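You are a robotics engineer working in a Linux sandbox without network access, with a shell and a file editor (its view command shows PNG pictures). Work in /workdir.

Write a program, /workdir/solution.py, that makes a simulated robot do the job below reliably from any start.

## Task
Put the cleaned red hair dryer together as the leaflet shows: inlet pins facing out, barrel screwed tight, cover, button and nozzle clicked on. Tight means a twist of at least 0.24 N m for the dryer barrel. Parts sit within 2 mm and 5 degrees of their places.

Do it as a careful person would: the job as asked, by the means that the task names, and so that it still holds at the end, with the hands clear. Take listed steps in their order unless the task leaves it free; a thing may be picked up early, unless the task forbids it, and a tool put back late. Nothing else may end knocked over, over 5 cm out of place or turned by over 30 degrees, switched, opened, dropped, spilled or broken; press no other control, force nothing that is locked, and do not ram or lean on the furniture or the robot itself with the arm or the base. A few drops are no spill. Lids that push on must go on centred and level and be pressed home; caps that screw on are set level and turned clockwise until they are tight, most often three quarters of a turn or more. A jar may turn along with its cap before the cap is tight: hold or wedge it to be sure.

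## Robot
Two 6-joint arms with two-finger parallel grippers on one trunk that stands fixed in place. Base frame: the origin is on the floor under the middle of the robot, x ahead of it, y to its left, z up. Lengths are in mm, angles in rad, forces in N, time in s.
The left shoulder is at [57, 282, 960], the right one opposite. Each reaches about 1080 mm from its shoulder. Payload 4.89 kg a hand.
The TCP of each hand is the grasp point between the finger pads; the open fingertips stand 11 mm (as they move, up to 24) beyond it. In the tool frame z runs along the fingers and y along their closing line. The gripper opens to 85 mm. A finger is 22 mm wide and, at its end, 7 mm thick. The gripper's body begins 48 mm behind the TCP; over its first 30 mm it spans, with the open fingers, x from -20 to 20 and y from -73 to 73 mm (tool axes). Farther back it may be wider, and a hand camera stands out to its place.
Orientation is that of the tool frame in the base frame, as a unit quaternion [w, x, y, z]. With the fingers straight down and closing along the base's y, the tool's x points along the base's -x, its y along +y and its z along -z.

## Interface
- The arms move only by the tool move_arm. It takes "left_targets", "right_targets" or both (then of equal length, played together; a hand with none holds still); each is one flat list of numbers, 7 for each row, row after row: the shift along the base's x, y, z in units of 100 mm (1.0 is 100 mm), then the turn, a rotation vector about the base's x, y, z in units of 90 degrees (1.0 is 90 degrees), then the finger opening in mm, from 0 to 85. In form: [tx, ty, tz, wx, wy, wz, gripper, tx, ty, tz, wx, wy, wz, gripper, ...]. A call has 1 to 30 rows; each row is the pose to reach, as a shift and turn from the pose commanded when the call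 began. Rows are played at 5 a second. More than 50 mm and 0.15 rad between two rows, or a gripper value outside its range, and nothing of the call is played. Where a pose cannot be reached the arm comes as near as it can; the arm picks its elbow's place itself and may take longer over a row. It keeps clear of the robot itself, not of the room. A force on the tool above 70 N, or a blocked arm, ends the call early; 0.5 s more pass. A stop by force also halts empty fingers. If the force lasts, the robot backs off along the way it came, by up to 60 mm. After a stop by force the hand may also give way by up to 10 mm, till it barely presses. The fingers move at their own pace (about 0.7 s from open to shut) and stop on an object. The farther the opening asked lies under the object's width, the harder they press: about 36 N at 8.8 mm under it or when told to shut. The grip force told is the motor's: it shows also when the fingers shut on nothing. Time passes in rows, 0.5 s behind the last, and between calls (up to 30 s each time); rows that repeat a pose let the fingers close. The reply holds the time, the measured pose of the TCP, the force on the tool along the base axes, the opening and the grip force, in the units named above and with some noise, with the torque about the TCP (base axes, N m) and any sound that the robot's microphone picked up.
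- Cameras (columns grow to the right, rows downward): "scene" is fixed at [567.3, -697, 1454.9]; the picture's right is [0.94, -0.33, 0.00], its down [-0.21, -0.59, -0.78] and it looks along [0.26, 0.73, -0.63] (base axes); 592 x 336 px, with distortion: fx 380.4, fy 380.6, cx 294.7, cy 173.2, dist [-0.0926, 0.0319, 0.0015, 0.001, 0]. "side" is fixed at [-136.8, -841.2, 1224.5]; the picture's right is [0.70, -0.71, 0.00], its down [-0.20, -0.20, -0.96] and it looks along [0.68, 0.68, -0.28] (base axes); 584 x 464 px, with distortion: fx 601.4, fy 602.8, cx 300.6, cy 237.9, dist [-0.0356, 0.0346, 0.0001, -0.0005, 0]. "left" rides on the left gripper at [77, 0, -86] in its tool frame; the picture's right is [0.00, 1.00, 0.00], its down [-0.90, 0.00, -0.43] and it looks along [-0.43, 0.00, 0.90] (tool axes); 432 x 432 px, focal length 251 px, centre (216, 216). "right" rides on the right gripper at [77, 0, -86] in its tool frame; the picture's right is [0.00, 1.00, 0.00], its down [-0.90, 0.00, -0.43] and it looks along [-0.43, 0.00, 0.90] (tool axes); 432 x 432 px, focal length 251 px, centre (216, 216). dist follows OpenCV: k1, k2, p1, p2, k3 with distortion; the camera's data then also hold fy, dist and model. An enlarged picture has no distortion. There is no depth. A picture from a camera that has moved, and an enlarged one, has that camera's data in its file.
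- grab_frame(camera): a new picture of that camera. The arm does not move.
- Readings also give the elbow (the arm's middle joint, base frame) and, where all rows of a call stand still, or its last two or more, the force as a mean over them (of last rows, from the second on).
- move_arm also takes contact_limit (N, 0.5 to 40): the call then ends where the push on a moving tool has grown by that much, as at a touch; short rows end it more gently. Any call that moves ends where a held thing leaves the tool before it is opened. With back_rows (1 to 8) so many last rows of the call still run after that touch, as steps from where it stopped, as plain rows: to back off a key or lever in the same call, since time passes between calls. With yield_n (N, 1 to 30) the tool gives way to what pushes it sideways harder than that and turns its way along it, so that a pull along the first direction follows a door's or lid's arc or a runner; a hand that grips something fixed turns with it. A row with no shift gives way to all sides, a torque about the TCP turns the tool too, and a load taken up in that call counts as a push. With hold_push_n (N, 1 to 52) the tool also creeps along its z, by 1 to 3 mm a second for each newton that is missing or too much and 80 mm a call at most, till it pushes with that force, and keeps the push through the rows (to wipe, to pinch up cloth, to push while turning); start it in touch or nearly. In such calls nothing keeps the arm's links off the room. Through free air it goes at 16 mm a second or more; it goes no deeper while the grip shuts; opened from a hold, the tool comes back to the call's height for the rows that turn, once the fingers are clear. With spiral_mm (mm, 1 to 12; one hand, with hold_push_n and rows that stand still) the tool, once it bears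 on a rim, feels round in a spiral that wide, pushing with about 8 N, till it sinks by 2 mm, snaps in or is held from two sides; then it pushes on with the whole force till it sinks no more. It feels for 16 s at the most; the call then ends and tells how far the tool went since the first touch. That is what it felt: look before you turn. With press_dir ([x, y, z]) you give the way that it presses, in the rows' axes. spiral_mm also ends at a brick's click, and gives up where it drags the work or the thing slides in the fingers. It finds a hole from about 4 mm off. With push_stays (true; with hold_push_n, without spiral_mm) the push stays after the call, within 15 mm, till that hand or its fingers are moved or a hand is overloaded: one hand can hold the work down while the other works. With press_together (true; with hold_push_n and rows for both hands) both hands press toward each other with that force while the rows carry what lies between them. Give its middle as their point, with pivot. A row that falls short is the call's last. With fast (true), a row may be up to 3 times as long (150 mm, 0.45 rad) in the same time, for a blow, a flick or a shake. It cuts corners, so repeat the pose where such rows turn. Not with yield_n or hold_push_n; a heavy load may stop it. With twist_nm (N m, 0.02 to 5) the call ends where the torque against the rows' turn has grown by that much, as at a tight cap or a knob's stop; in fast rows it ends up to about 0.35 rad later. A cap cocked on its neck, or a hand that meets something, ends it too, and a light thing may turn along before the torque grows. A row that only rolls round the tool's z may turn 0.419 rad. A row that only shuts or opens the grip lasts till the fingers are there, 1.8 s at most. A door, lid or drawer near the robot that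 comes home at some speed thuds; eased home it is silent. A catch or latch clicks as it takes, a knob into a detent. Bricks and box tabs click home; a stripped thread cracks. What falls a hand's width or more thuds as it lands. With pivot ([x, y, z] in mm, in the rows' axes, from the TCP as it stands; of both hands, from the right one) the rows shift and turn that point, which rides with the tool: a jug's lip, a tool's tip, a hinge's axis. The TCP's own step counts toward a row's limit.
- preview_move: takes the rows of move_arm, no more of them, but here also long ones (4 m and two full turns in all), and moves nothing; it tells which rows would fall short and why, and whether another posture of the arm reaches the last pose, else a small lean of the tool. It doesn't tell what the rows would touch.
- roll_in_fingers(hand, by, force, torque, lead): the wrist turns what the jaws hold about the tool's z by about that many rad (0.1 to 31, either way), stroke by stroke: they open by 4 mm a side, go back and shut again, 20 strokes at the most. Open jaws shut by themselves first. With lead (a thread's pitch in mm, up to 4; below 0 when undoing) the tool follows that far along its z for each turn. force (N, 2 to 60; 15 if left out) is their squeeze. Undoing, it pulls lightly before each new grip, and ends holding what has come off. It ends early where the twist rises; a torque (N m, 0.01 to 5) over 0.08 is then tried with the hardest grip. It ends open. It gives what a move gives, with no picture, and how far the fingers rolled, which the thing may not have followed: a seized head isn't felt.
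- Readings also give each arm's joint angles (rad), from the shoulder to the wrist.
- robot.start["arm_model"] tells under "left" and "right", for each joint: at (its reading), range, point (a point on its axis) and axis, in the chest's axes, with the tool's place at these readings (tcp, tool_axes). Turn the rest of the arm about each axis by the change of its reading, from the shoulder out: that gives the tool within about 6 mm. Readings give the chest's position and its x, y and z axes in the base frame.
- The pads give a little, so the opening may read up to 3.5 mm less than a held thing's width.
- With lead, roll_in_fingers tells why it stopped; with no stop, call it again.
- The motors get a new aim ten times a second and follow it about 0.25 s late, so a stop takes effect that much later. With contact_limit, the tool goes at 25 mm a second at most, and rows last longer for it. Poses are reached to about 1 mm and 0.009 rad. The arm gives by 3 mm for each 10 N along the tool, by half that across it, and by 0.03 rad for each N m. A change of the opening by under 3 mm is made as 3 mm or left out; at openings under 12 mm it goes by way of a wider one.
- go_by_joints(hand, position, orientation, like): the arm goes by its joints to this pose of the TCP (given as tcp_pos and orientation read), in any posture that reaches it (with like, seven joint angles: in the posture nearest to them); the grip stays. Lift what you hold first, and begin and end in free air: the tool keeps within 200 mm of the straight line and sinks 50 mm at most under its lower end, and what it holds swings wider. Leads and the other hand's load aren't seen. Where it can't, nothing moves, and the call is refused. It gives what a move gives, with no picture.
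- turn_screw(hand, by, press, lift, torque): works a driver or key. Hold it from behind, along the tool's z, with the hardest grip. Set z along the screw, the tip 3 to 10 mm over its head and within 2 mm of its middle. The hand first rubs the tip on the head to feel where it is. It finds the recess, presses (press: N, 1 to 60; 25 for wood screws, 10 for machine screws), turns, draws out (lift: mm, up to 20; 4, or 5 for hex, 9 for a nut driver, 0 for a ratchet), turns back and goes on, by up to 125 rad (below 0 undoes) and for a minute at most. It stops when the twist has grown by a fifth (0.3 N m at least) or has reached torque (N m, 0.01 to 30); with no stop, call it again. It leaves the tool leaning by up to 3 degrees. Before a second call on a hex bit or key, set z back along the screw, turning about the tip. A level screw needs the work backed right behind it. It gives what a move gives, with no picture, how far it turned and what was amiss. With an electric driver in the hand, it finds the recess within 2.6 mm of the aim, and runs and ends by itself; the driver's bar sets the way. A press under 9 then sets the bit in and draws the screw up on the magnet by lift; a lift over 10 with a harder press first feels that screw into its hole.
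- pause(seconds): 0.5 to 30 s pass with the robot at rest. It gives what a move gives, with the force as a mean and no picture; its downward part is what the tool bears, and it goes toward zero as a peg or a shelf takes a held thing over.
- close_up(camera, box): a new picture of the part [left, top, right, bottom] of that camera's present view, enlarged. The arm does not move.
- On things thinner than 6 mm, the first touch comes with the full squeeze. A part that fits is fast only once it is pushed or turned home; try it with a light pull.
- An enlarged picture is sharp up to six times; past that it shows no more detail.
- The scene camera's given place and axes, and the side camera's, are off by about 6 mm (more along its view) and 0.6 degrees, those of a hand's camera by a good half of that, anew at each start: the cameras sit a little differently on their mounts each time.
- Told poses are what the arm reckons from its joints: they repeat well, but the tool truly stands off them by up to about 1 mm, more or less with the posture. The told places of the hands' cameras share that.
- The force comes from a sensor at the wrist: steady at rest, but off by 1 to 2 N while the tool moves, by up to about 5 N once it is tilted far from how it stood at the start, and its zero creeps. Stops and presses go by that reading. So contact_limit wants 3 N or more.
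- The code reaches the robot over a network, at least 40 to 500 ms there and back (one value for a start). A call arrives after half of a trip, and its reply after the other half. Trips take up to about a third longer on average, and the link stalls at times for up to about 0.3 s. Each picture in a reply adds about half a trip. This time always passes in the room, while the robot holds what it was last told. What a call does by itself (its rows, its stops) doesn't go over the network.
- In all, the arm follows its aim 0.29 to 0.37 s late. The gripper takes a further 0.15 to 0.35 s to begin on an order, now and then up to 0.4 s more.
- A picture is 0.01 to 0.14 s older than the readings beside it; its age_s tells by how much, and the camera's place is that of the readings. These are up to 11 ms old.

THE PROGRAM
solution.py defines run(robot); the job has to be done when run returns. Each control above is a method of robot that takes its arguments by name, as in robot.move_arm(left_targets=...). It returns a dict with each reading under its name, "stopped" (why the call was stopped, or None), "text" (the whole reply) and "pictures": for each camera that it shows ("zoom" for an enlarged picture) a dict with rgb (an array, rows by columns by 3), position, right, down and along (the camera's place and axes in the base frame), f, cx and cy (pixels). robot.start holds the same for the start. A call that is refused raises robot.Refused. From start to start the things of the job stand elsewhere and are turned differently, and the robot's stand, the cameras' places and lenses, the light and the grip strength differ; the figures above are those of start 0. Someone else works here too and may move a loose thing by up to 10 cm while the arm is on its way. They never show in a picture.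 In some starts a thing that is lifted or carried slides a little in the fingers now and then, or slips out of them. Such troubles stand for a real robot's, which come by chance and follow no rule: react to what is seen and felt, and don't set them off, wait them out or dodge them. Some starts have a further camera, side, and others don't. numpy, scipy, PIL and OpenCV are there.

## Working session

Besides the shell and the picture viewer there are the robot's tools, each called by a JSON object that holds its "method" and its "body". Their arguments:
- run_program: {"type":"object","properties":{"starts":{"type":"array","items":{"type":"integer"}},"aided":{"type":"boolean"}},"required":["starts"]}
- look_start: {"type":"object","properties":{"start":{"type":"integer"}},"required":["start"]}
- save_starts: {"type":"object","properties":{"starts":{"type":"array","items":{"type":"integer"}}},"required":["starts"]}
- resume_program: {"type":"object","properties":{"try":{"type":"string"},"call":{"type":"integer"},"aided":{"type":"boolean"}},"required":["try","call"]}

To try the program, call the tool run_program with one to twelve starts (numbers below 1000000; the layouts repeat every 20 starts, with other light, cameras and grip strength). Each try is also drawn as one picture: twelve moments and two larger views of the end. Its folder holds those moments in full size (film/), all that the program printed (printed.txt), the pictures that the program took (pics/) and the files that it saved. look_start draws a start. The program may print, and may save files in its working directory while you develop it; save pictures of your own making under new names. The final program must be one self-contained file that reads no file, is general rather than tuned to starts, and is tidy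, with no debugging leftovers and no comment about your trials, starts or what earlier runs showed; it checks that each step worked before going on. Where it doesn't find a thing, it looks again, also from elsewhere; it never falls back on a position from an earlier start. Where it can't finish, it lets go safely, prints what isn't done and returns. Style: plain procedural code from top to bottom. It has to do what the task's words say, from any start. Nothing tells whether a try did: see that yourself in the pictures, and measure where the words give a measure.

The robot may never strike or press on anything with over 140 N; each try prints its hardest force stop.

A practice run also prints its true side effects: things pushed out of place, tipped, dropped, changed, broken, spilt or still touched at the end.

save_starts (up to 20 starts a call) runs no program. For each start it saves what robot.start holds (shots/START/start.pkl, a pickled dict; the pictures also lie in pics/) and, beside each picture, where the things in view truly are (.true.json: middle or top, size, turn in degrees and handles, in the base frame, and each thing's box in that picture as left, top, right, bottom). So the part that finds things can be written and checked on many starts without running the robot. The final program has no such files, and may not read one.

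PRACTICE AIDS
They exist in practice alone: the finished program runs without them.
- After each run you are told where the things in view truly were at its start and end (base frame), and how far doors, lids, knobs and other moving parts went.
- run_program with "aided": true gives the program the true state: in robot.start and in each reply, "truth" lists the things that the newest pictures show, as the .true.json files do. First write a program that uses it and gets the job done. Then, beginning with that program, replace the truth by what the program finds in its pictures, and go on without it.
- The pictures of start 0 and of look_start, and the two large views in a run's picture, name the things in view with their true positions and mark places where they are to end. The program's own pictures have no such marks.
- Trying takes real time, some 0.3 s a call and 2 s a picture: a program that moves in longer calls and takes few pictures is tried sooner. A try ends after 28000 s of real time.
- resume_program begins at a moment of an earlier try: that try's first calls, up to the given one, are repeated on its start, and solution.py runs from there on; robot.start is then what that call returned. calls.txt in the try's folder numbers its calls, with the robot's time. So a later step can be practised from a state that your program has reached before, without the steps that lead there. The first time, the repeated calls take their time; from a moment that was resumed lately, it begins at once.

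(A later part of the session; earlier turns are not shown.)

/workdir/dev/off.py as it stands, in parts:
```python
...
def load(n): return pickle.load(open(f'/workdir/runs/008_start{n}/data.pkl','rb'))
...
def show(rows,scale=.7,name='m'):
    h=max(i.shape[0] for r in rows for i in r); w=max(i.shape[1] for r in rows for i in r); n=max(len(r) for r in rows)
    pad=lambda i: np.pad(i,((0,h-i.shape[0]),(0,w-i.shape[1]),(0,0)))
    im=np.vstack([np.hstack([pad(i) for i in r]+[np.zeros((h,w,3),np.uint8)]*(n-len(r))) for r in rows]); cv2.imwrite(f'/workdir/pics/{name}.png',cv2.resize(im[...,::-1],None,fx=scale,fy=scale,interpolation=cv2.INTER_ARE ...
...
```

{"method": "run_program", "body": {"starts": [100,101,102,104,105,107,108,113,115,118], "aided": true}}

```text
start 100: the program ran to its end; ended at 31 s after 42 calls; force stops 0; side effects: none; picture: runs/018_start100/film.png
truly, at the start (base frame, mm): lint filter middle [691.0, 144.0, 747.0], turned 92.0 degrees; hair guard middle [809.0, 409.0, 757.0], turned 178.0 degrees; fan wheel middle [981.0, 462.0, 757.0], turned -42.0 degrees; dryer motor middle [905.0, 330.0, 770.0], turned -90.0 degrees; heater coil middle [883.0, 234.0, 785.0], turned -38.0 degrees; heat sleeve middle [918.0, 162.0, 787.0], turned -173.0 degrees; front grille middle [905.0, -12.0, 762.0], turned -90.0 degrees; heat switch middle [709.0, -111.0, 758.0], turned 39.0 degrees; fan switch middle [854.0, -57.0, 770.0], turned 0.0 degrees; cord inlet middle [850.0, -152.0, 765.0], turned 100.0 degrees; dryer barrel middle [913.0, 80.0, 803.0], turned -90.0 degrees; dryer nozzle middle [913.0, -103.0, 785.0], turned -90.0 degrees; handle cover middle [862.0, -263.0, 755.0], turned 26.0 degrees; cool button middle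 [697.0, -253.0, 746.0], turned 98.0 degrees; dryer housing middle [790.0, 111.0, 781.0], turned -90.0 degrees; dryer board middle [845.0, 125.0, 759.0], turned -90.0 degrees
truly, at the end (base frame, mm): lint filter middle [691.0, 144.0, 747.0], turned 92.0 degrees; hair guard middle [809.0, 409.0, 757.0], turned 178.0 degrees; fan wheel middle [981.0, 462.0, 757.0], turned -42.0 degrees; dryer motor middle [905.0, 330.0, 770.0], turned -90.0 degrees; heater coil middle [883.0, 234.0, 785.0], turned -38.0 degrees; heat sleeve middle [918.0, 162.0, 787.0], turned -173.0 degrees; front grille middle [905.0, -12.0, 762.0], turned -90.0 degrees; heat switch middle [709.0, -111.0, 758.0], turned 39.0 degrees; fan switch middle [854.0, -57.0, 770.0], turned 0.0 degrees; cord inlet middle [850.0, -152.0, 765.0], turned 100.0 degrees; dryer barrel middle [913.0, 80.0, 803.0], turned -90.0 degrees; dryer nozzle middle [913.0, -103.0, 785.0], turned -90.0 degrees; handle cover middle [862.0, -263.0, 755.0], turned 26.0 degrees; cool button middle [697.0, -253.0, 746.0], turned 98.0 degrees; yellow t-shirt middle [853.0, -435.0, 775.0], its own corners (two of the hem, then the upper outer ends) [[773.0, -429.0, 742.0], [852.0, -410.0, 741.0], [870.0, -534.0, 741.0], [793.0, -362.0, 743.0]], the middle of its top edge [946.0, -487.0, 742.0], 18% lying open

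start 101: the program ran to its end; ended at 36 s after 42 calls; force stops 0; side effects: none; picture: runs/018_start101/film.png
truly, at the start (base frame, mm): lint filter middle [812.0, 268.0, 759.0], turned 89.0 degrees; hair guard middle [767.0, 409.0, 757.0], turned -106.0 degrees; fan wheel middle [967.0, 421.0, 760.0], turned 154.0 degrees; dryer motor middle [905.0, 280.0, 770.0], turned -90.0 degrees; heater coil middle [884.0, 199.0, 785.0], turned 149.0 degrees; heat sleeve middle [909.0, 107.0, 787.0], turned -11.0 degrees; front grille middle [945.0, -69.0, 762.0], turned 158.0 degrees; heat switch middle [857.0, -306.0, 758.0], turned 151.0 degrees; fan switch middle [685.0, -138.0, 758.0], turned 64.0 degrees; cord inlet middle [946.0, -240.0, 765.0], turned -1.0 degrees; dryer barrel middle [913.0, 30.0, 803.0], turned -90.0 degrees; dryer nozzle middle [913.0, -153.0, 785.0], turned -90.0 degrees; handle cover middle [814.0, -139.0, 761.0], turned -77.0 degrees; cool button middle [840.0, -226.0, 758.0], turned -48.0 degrees; dryer housing middle [790.0, 61.0, 781.0], turned -90.0 degrees
truly, at the end (base frame, mm): lint filter middle [812.0, 268.0, 759.0], turned 89.0 degrees; hair guard middle [767.0, 409.0, 757.0], turned -106.0 degrees; fan wheel middle [967.0, 421.0, 760.0], turned 154.0 degrees; dryer motor middle [905.0, 280.0, 770.0], turned -90.0 degrees; heater coil middle [884.0, 199.0, 785.0], turned 149.0 degrees; heat sleeve middle [909.0, 107.0, 787.0], turned -11.0 degrees; front grille middle [945.0, -69.0, 762.0], turned 158.0 degrees; heat switch middle [857.0, -306.0, 758.0], turned 151.0 degrees; fan switch middle [685.0, -138.0, 758.0], turned 64.0 degrees; cord inlet middle [946.0, -240.0, 765.0], turned -1.0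 degrees; dryer barrel middle [913.0, 30.0, 803.0], turned -90.0 degrees; dryer nozzle middle [913.0, -153.0, 785.0], turned -90.0 degrees; handle cover middle [814.0, -139.0, 761.0], turned -77.0 degrees; cool button middle [840.0, -226.0, 758.0], turned -48.0 degrees; yellow t-shirt middle [853.0, -485.0, 775.0], its own corners (two of the hem, then the upper outer ends) [[773.0, -479.0, 742.0], [852.0, -460.0, 741.0], [870.0, -584.0, 741.0], [793.0, -412.0, 743.0]], the middle of its top edge [946.0, -537.0, 742.0], 18% lying open

start 102: the program ran to its end; ended at 28 s after 42 calls; force stops 0; side effects: none; picture: runs/018_start102/film.png
truly, at the start (base frame, mm): lint filter middle [723.0, 174.0, 757.0], turned -115.0 degrees; hair guard middle [810.0, 318.0, 757.0], turned 2.0 degrees; fan wheel middle [873.0, 395.0, 757.0], turned -84.0 degrees; dryer motor middle [909.0, 243.0, 770.0], turned 100.0 degrees; heater coil middle [857.0, 156.0, 785.0], turned -175.0 degrees; heat sleeve middle [881.0, 77.0, 787.0], turned -176.0 degrees; front grille middle [905.0, -112.0, 762.0], turned -90.0 degrees; heat switch middle [760.0, -150.0, 770.0], turned -90.0 degrees; fan switch middle [697.0, -180.0, 758.0], turned -3.0 degrees; cord inlet middle [721.0, -354.0, 753.0], turned 126.0 degrees; dryer barrel middle [913.0, -20.0, 803.0], turned -90.0 degrees; dryer nozzle middle [846.0, -376.0, 773.0], turned 80.0 degrees; handle cover middle [825.0, -220.0, 761.0], turned -90.0 degrees; cool button middle [938.0, -315.0, 758.0], turned 18.0 degrees; dryer housing middle [790.0, 11.0, 781.0], turned -90.0 degrees; yellow t-shirt middle [853.0, -535.0, 775.0], its own corners (two of the hem, then the upper outer ends) [[773.0, -529.0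, 742.0], [852.0, -510.0, 741.0], [870.0, -634.0, 741.0], [793.0, -462.0, 743.0]], the middle of its top edge [946.0, -587.0, 742.0], 18% lying open
truly, at the end (base frame, mm): lint filter middle [723.0, 174.0, 757.0], turned -115.0 degrees; hair guard middle [810.0, 318.0, 757.0], turned 2.0 degrees; fan wheel middle [873.0, 395.0, 757.0], turned -84.0 degrees; dryer motor middle [909.0, 243.0, 770.0], turned 100.0 degrees; heater coil middle [857.0, 156.0, 785.0], turned -175.0 degrees; heat sleeve middle [881.0, 77.0, 787.0], turned -176.0 degrees; front grille middle [905.0, -112.0, 762.0], turned -90.0 degrees; heat switch middle [760.0, -150.0, 770.0], turned -90.0 degrees; fan switch middle [697.0, -180.0, 758.0], turned -3.0 degrees; cord inlet middle [721.0, -354.0, 753.0], turned 126.0 degrees; dryer barrel middle [913.0, -20.0, 803.0], turned -90.0 degrees; dryer nozzle middle [846.0, -376.0, 773.0], turned 80.0 degrees; handle cover middle [825.0, -220.0, 761.0], turned -90.0 degrees; cool button middle [938.0, -315.0, 758.0], turned 18.0 degrees; yellow t-shirt middle [853.0, -535.0, 775.0], its own corners (two of the hem, then the upper outer ends) [[773.0, -529.0, 742.0], [852.0, -510.0, 741.0], [870.0, -634.0, 741.0], [793.0, -462.0, 743.0]], the middle of its top edge [946.0, -587.0, 742.0], 18% lying open

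start 104: the program ran to its end; ended at 24 s after 42 calls; force stops 0; side effects: none; picture: runs/018_start104/film.png
truly, at the start (base frame, mm): lint filter middle [692.0, 190.0, 747.0], turned -1.0 degrees; hair guard middle [785.0, 382.0, 757.0], turned 28.0 degrees; fan wheel middle [966.0, 382.0, 761.0], turned 69.0 degrees; dryer motor middle [820.0, 214.0, 770.0], turned -2.0 degrees; heater coil middle [924.0, 234.0, 785.0], turned -74.0 degrees; heat sleeve middle [939.0, 153.0, 787.0], turned -163.0 degrees; front grille middle [937.0, -64.0, 762.0], turned -52.0 degrees; heat switch middle [784.0, -101.0, 770.0], turned -179.0 degrees; fan switch middle [854.0, -322.0, 758.0], turned -3.0 degrees; cord inlet middle [933.0, -248.0, 765.0], turned -14.0 degrees; dryer barrel middle [913.0, 30.0, 803.0], turned -90.0 degrees; dryer nozzle middle [819.0, -164.0, 785.0], turned -170.0 degrees; handle cover middle [662.0, -92.0, 749.0], turned 81.0 degrees; cool button middle [774.0, -314.0, 747.0], turned -146.0 degrees; dryer housing middle [790.0, 61.0, 781.0], turned -90.0 degrees
truly, at the end (base frame, mm): lint filter middle [692.0, 190.0, 747.0], turned -1.0 degrees; hair guard middle [785.0, 382.0, 757.0], turned 28.0 degrees; fan wheel middle [966.0, 382.0, 761.0], turned 69.0 degrees; dryer motor middle [820.0, 214.0, 770.0], turned -2.0 degrees; heater coil middle [924.0, 234.0, 785.0], turned -74.0 degrees; heat sleeve middle [939.0, 153.0, 787.0], turned -163.0 degrees; front grille middle [937.0, -64.0, 762.0], turned -52.0 degrees; heat switch middle [784.0, -101.0, 770.0], turned -179.0 degrees; fan switch middle [854.0, -322.0, 758.0], turned -3.0 degrees; cord inlet middle [933.0, -248.0, 765.0], turned -14.0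 degrees; dryer barrel middle [913.0, 30.0, 803.0], turned -90.0 degrees; dryer nozzle middle [819.0, -164.0, 785.0], turned -170.0 degrees; handle cover middle [662.0, -92.0, 749.0], turned 81.0 degrees; cool button middle [774.0, -314.0, 747.0], turned -146.0 degrees; yellow t-shirt middle [853.0, -485.0, 775.0], its own corners (two of the hem, then the upper outer ends) [[773.0, -479.0, 742.0], [852.0, -459.0, 741.0], [871.0, -583.0, 741.0], [793.0, -411.0, 743.0]], the middle of its top edge [946.0, -537.0, 742.0], 18% lying open

start 105: the program ran to its end; ended at 38 s after 42 calls; force stops 0; side effects: none; picture: runs/018_start105/film.png
truly, at the start (base frame, mm): lint filter middle [801.0, 284.0, 759.0], turned 156.0 degrees; hair guard middle [811.0, 437.0, 754.0], turned -99.0 degrees; fan wheel middle [932.0, 440.0, 758.0], turned 101.0 degrees; dryer motor middle [905.0, 280.0, 770.0], turned -90.0 degrees; heater coil middle [856.0, 209.0, 785.0], turned 88.0 degrees; heat sleeve middle [913.0, 122.0, 787.0], turned -90.0 degrees; front grille middle [905.0, -62.0, 762.0], turned -90.0 degrees; heat switch middle [944.0, -125.0, 770.0], turned 117.0 degrees; fan switch middle [910.0, -328.0, 758.0], turned -112.0 degrees; cord inlet middle [893.0, -295.0, 753.0], turned 161.0 degrees; dryer barrel middle [898.0, 37.0, 784.0], turned -2.0 degrees; dryer nozzle middle [999.0, -200.0, 773.0], turned -103.0 degrees; handle cover middle [666.0, -178.0, 749.0], turned -47.0 degrees; cool button middle [818.0, -308.0, 746.0], turned -49.0 degrees; dryer housing middle [790.0, 61.0, 781.0], turned -90.0 degrees; dryer board middle [845.0, 75.0, 759.0], turned -90.0 degrees
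truly, at the end (base frame, mm): lint filter middle [801.0, 284.0, 759.0], turned 156.0 degrees; hair guard middle [811.0, 437.0, 754.0], turned -99.0 degrees; fan wheel middle [932.0, 440.0, 758.0], turned 101.0 degrees; dryer motor middle [905.0, 280.0, 770.0], turned -90.0 degrees; heater coil middle [856.0, 209.0, 785.0], turned 88.0 degrees; heat sleeve middle [913.0, 122.0, 787.0], turned -90.0 degrees; front grille middle [905.0, -62.0, 762.0], turned -90.0 degrees; heat switch middle [944.0, -125.0, 770.0], turned 117.0 degrees; fan switch middle [910.0, -328.0, 758.0], turned -112.0 degrees; cord inlet middle [893.0, -295.0, 753.0], turned 161.0 degrees; dryer barrel middle [898.0, 37.0, 784.0], turned -2.0 degrees; dryer nozzle middle [999.0, -200.0, 773.0], turned -103.0 degrees; handle cover middle [666.0, -178.0, 749.0], turned -47.0 degrees; cool button middle [818.0, -308.0, 746.0], turned -49.0 degrees; yellow t-shirt middle [853.0, -485.0, 775.0], its own corners (two of the hem, then the upper outer ends) [[773.0, -479.0, 742.0], [852.0, -460.0, 741.0], [870.0, -584.0, 741.0], [793.0, -412.0, 743.0]], the middle of its top edge [946.0, -537.0, 742.0], 18% lying open

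start 107: the program ran to its end; ended at 33 s after 42 calls; force stops 0; side effects: none; picture: runs/018_start107/film.png
truly, at the start (base frame, mm): lint filter middle [696.0, 181.0, 747.0], turned -76.0 degrees; hair guard middle [801.0, 315.0, 757.0], turned 28.0 degrees; fan wheel middle [897.0, 424.0, 750.0], turned 100.0 degrees; dryer motor middle [929.0, 251.0, 770.0], turned 17.0 degrees; heater coil middle [945.0, 140.0, 785.0], turned -173.0 degrees; heat sleeve middle [913.0, 72.0, 787.0], turned -90.0 degrees; front grille middle [899.0, -103.0, 762.0], turned -36.0 degrees; heat switch middle [705.0, -199.0, 758.0], turned 64.0 degrees; fan switch middle [908.0, -348.0, 758.0], turned -52.0 degrees; cord inlet middle [667.0, -260.0, 753.0], turned 174.0 degrees; dryer barrel middle [907.0, -5.0, 784.0], turned 177.0 degrees; dryer nozzle middle [980.0, -318.0, 779.0], turned 81.0 degrees; handle cover middle [825.0, -220.0, 761.0], turned -90.0 degrees; cool button middle [797.0, -370.0, 747.0], turned -15.0 degrees; dryer housing middle [790.0, 11.0, 781.0], turned -90.0 degrees; dryer board middle [845.0, 25.0, 759.0], turned -90.0 degrees
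truly, at the end (base frame, mm): lint filter middle [696.0, 181.0, 747.0], turned -76.0 degrees; hair guard middle [801.0, 315.0, 757.0], turned 28.0 degrees; fan wheel middle [897.0, 424.0, 750.0], turned 100.0 degrees; dryer motor middle [929.0, 251.0, 770.0], turned 17.0 degrees; heater coil middle [945.0, 140.0, 785.0], turned -173.0 degrees; heat sleeve middle [913.0, 72.0, 787.0], turned -90.0 degrees; front grille middle [899.0, -103.0, 762.0], turned -36.0 degrees; heat switch middle [705.0, -199.0, 758.0], turned 64.0 degrees; fan switch middle [908.0, -348.0, 758.0], turned -52.0 degrees; cord inlet middle [667.0, -260.0, 753.0], turned 174.0 degrees; dryer barrel middle [907.0, -5.0, 784.0], turned 177.0 degrees; dryer nozzle middle [980.0, -318.0, 779.0], turned 81.0 degrees; handle cover middle [825.0, -220.0, 761.0], turned -90.0 degrees; cool button middle [797.0, -370.0, 747.0], turned -15.0 degrees; yellow t-shirt middle [853.0, -535.0, 775.0], its own corners (two of the hem, then the upper outer ends) [[773.0, -529.0, 742.0], [852.0, -510.0, 741.0], [870.0, -634.0, 741.0], [793.0, -462.0, 743.0]], the middle of its top edge [946.0, -587.0, 742.0], 18% lying open

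start 108: the program ran to its end; ended at 45 s after 42 calls; force stops 0; side effects: none; picture: runs/018_start108/film.png
truly, at the start (base frame, mm): lint filter middle [700.0, 162.0, 747.0], turned 11.0 degrees; hair guard middle [772.0, 456.0, 757.0], turned 153.0 degrees; fan wheel middle [899.0, 457.0, 762.0], turned 80.0 degrees; dryer motor middle [945.0, 300.0, 770.0], turned -168.0 degrees; heater coil middle [864.0, 237.0, 785.0], turned -161.0 degrees; heat sleeve middle [885.0, 161.0, 787.0], turned 160.0 degrees; front grille middle [929.0, -37.0, 762.0], turned 106.0 degrees; heat switch middle [914.0, -271.0, 758.0], turned -23.0 degrees; fan switch middle [857.0, -102.0, 770.0], turned 32.0 degrees; cord inlet middle [833.0, -165.0, 765.0], turned 136.0 degrees; dryer barrel middle [913.0, 80.0, 803.0], turned -90.0 degrees; dryer nozzle middle [689.0, -139.0, 773.0], turned -95.0 degrees; handle cover middle [842.0, -262.0, 757.0], turned -68.0 degrees; cool button middle [926.0, -132.0, 758.0], turned -156.0 degrees; dryer housing middle [790.0, 111.0, 781.0], turned -90.0 degrees; yellow t-shirt middle [853.0, -435.0, 775.0], its own corners (two of the hem, then the upper outer ends) [[773.0, -429.0, 742.0], [852.0, -410.0, 741.0], [870.0, -534.0, 741.0], [793.0, -362.0, 743.0]], the middle of its top edge [946.0, -487.0, 742.0], 18% lying open
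truly, at the end (base frame, mm): lint filter middle [700.0, 162.0, 747.0], turned 11.0 degrees; hair guard middle [772.0, 456.0, 757.0], turned 153.0 degrees; fan wheel middle [899.0, 457.0, 762.0], turned 80.0 degrees; dryer motor middle [945.0, 300.0, 770.0], turned -168.0 degrees; heater coil middle [864.0, 237.0, 785.0], turned -161.0 degrees; heat sleeve middle [885.0, 161.0, 787.0], turned 160.0 degrees; front grille middle [929.0, -37.0, 762.0], turned 106.0 degrees; heat switch middle [914.0, -271.0, 758.0], turned -23.0 degrees; fan switch middle [857.0, -102.0, 770.0], turned 32.0 degrees; cord inlet middle [833.0, -165.0, 765.0], turned 136.0 degrees; dryer barrel middle [913.0, 80.0, 803.0], turned -90.0 degrees; dryer nozzle middle [689.0, -139.0, 773.0], turned -95.0 degrees; handle cover middle [842.0, -262.0, 757.0], turned -68.0 degrees; cool button middle [926.0, -132.0, 758.0], turned -156.0 degrees; yellow t-shirt middle [853.0, -435.0, 775.0], its own corners (two of the hem, then the upper outer ends) [[773.0, -429.0, 742.0], [852.0, -410.0, 741.0], [870.0, -534.0, 741.0], [793.0, -362.0, 743.0]], the middle of its top edge [946.0, -487.0, 742.0], 18% lying open

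start 113: the program ran to its end; ended at 37 s after 42 calls; force stops 0; side effects: none; picture: runs/018_start113/film.png
truly, at the start (base frame, mm): lint filter middle [723.0, 181.0, 757.0], turned 24.0 degrees; hair guard middle [779.0, 276.0, 757.0], turned 161.0 degrees; fan wheel middle [940.0, 355.0, 762.0], turned 159.0 degrees; dryer motor middle [905.0, 220.0, 770.0], turned 4.0 degrees; heater coil middle [869.0, 139.0, 785.0], turned -56.0 degrees; heat sleeve middle [913.0, 72.0, 787.0], turned -90.0 degrees; front grille middle [905.0, -112.0, 762.0], turned -90.0 degrees; heat switch middle [813.0, -189.0, 770.0], turned -97.0 degrees; fan switch middle [988.0, -249.0, 758.0], turned 152.0 degrees; cord inlet middle [906.0, -322.0, 765.0], turned 180.0 degrees; dryer barrel middle [913.0, -20.0, 803.0], turned -90.0 degrees; dryer nozzle middle [988.0, -332.0, 773.0], turned -129.0 degrees; handle cover middle [778.0, -373.0, 755.0], turned 137.0 degrees; cool button middle [766.0, -243.0, 758.0], turned 5.0 degrees; dryer housing middle [790.0, 11.0, 781.0], turned -90.0 degrees; dryer board middle [845.0, 25.0, 759.0], turned -90.0 degrees
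truly, at the end (base frame, mm): lint filter middle [723.0, 181.0, 757.0], turned 24.0 degrees; hair guard middle [779.0, 276.0, 757.0], turned 161.0 degrees; fan wheel middle [940.0, 355.0, 762.0], turned 159.0 degrees; dryer motor middle [905.0, 220.0, 770.0], turned 4.0 degrees; heater coil middle [869.0, 139.0, 785.0], turned -56.0 degrees; heat sleeve middle [913.0, 72.0, 787.0], turned -90.0 degrees; front grille middle [905.0, -112.0, 762.0], turned -90.0 degrees; heat switch middle [813.0, -189.0, 770.0], turned -97.0 degrees; fan switch middle [988.0, -249.0, 758.0], turned 152.0 degrees; cord inlet middle [906.0, -322.0, 765.0], turned 180.0 degrees; dryer barrel middle [913.0, -20.0, 803.0], turned -90.0 degrees; dryer nozzle middle [988.0, -332.0, 773.0], turned -129.0 degrees; handle cover middle [778.0, -373.0, 755.0], turned 137.0 degrees; cool button middle [766.0, -243.0, 758.0], turned 5.0 degrees; yellow t-shirt middle [853.0, -535.0, 775.0], its own corners (two of the hem, then the upper outer ends) [[773.0, -529.0, 742.0], [852.0, -510.0, 741.0], [870.0, -634.0, 741.0], [793.0, -462.0, 743.0]], the middle of its top edge [946.0, -587.0, 742.0], 18% lying open

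start 115: the program ran to its end; ended at 27 s after 42 calls; force stops 0; side effects: none; picture: runs/018_start115/film.png
truly, at the start (base frame, mm): lint filter middle [774.0, 210.0, 759.0], turned -170.0 degrees; hair guard middle [783.0, 354.0, 757.0], turned -5.0 degrees; fan wheel middle [868.0, 404.0, 750.0], turned -156.0 degrees; dryer motor middle [888.0, 234.0, 770.0], turned -93.0 degrees; heater coil middle [913.0, 145.0, 785.0], turned -90.0 degrees; heat sleeve middle [913.0, 72.0, 787.0], turned -90.0 degrees; front grille middle [905.0, -112.0, 762.0], turned -90.0 degrees; heat switch middle [1001.0, -163.0, 754.0], turned 109.0 degrees; fan switch middle [866.0, -376.0, 758.0], turned -179.0 degrees; cord inlet middle [701.0, -296.0, 753.0], turned -119.0 degrees; dryer barrel middle [886.0, -34.0, 784.0], turned -85.0 degrees; dryer nozzle middle [697.0, -228.0, 773.0], turned 72.0 degrees; handle cover middle [991.0, -272.0, 749.0], turned -96.0 degrees; cool button middle [854.0, -228.0, 758.0], turned -15.0 degrees; dryer housing middle [790.0, 11.0, 781.0], turned -90.0 degrees; dryer board middle [845.0, 25.0, 759.0], turned -90.0 degrees
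truly, at the end (base frame, mm): lint filter middle [774.0, 210.0, 759.0], turned -170.0 degrees; hair guard middle [783.0, 354.0, 757.0], turned -5.0 degrees; fan wheel middle [868.0, 404.0, 750.0], turned -156.0 degrees; dryer motor middle [888.0, 234.0, 770.0], turned -93.0 degrees; heater coil middle [913.0, 145.0, 785.0], turned -90.0 degrees; heat sleeve middle [913.0, 72.0, 787.0], turned -90.0 degrees; front grille middle [905.0, -112.0, 762.0], turned -90.0 degrees; heat switch middle [1001.0, -163.0, 754.0], turned 109.0 degrees; fan switch middle [866.0, -376.0, 758.0], turned -179.0 degrees; cord inlet middle [701.0, -296.0, 753.0], turned -119.0 degrees; dryer barrel middle [886.0, -34.0, 784.0], turned -85.0 degrees; dryer nozzle middle [697.0, -228.0, 773.0], turned 72.0 degrees; handle cover middle [991.0, -272.0, 749.0], turned -96.0 degrees; cool button middle [854.0, -228.0, 758.0], turned -15.0 degrees; yellow t-shirt middle [853.0, -535.0, 775.0], its own corners (two of the hem, then the upper outer ends) [[773.0, -529.0, 742.0], [852.0, -510.0, 741.0], [870.0, -634.0, 741.0], [793.0, -462.0, 743.0]], the middle of its top edge [946.0, -587.0, 742.0], 18% lying open

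start 118: the program ran to its end; ended at 45 s after 42 calls; force stops 0; side effects: none; picture: runs/018_start118/film.png
truly, at the start (base frame, mm): lint filter middle [698.0, 188.0, 747.0], turned 102.0 degrees; hair guard middle [805.0, 480.0, 756.0], turned -7.0 degrees; fan wheel middle [961.0, 475.0, 761.0], turned 67.0 degrees; dryer motor middle [944.0, 309.0, 770.0], turned 171.0 degrees; heater coil middle [874.0, 232.0, 785.0], turned -81.0 degrees; heat sleeve middle [913.0, 172.0, 787.0], turned -90.0 degrees; front grille middle [817.0, -38.0, 762.0], turned -78.0 degrees; heat switch middle [978.0, -105.0, 758.0], turned -92.0 degrees; fan switch middle [695.0, -67.0, 758.0], turned -119.0 degrees; cord inlet middle [829.0, -148.0, 765.0], turned 143.0 degrees; dryer barrel middle [890.0, 69.0, 784.0], turned 98.0 degrees; dryer nozzle middle [913.0, -103.0, 785.0], turned -90.0 degrees; handle cover middle [892.0, -256.0, 755.0], turned 151.0 degrees; cool button middle [641.0, -206.0, 746.0], turned 37.0 degrees; dryer housing middle [790.0, 111.0, 781.0], turned -90.0 degrees; yellow t-shirt middle [853.0, -435.0, 775.0], its own corners (two of the hem, then the upper outer ends) [[773.0, -429.0, 742.0], [852.0, -410.0, 741.0], [870.0, -534.0, 741.0], [793.0, -362.0, 743.0]], the middle of its top edge [946.0, -487.0, 742.0], 18% lying open
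truly, at the end (base frame, mm): lint filter middle [698.0, 188.0, 747.0], turned 102.0 degrees; hair guard middle [805.0, 480.0, 756.0], turned -7.0 degrees; fan wheel middle [961.0, 475.0, 761.0], turned 67.0 degrees; dryer motor middle [944.0, 309.0, 770.0], turned 171.0 degrees; heater coil middle [874.0, 232.0, 785.0], turned -81.0 degrees; heat sleeve middle [913.0, 172.0, 787.0], turned -90.0 degrees; front grille middle [817.0, -38.0, 762.0], turned -78.0 degrees; heat switch middle [978.0, -105.0, 758.0], turned -92.0 degrees; fan switch middle [695.0, -67.0, 758.0], turned -119.0 degrees; cord inlet middle [829.0, -148.0, 765.0], turned 143.0 degrees; dryer barrel middle [890.0, 69.0, 784.0], turned 98.0 degrees; dryer nozzle middle [913.0, -103.0, 785.0], turned -90.0 degrees; handle cover middle [892.0, -256.0, 755.0], turned 151.0 degrees; cool button middle [641.0, -206.0, 746.0], turned 37.0 degrees; yellow t-shirt middle [853.0, -435.0, 775.0], its own corners (two of the hem, then the upper outer ends) [[773.0, -429.0, 742.0], [852.0, -410.0, 741.0], [870.0, -534.0, 741.0], [793.0, -362.0, 743.0]], the middle of its top edge [946.0, -487.0, 742.0], 18% lying open
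```

```bash
cd /workdir; ls runs | tail -10 | tr '\n' ' '; cat > /tmp/d.py <<'E'
exec(open('/workdir/dev/off.py').read())
rows=[]
for n in (105,118):
    T0,T,D=pickle.load(open(f'runs/018_start{n}/data.pkl','rb')); I=[r['rgb'] for r in D]
    rows.append([np.hstack([np.vstack(I[k:k+2]),np.vstack(I[k+2:k+4])]) for k in range(0,24,4)])
show([rows[0][:3],rows[0][3:],rows[1][:3],rows[1][3:]],.5)
E
OMP_NUM_THREADS=1 python3 /tmp/d.py
```

```text
018_start100 018_start101 018_start102 018_start104 018_start105 018_start107 018_start108 018_start113 018_start115 018_start118 
```

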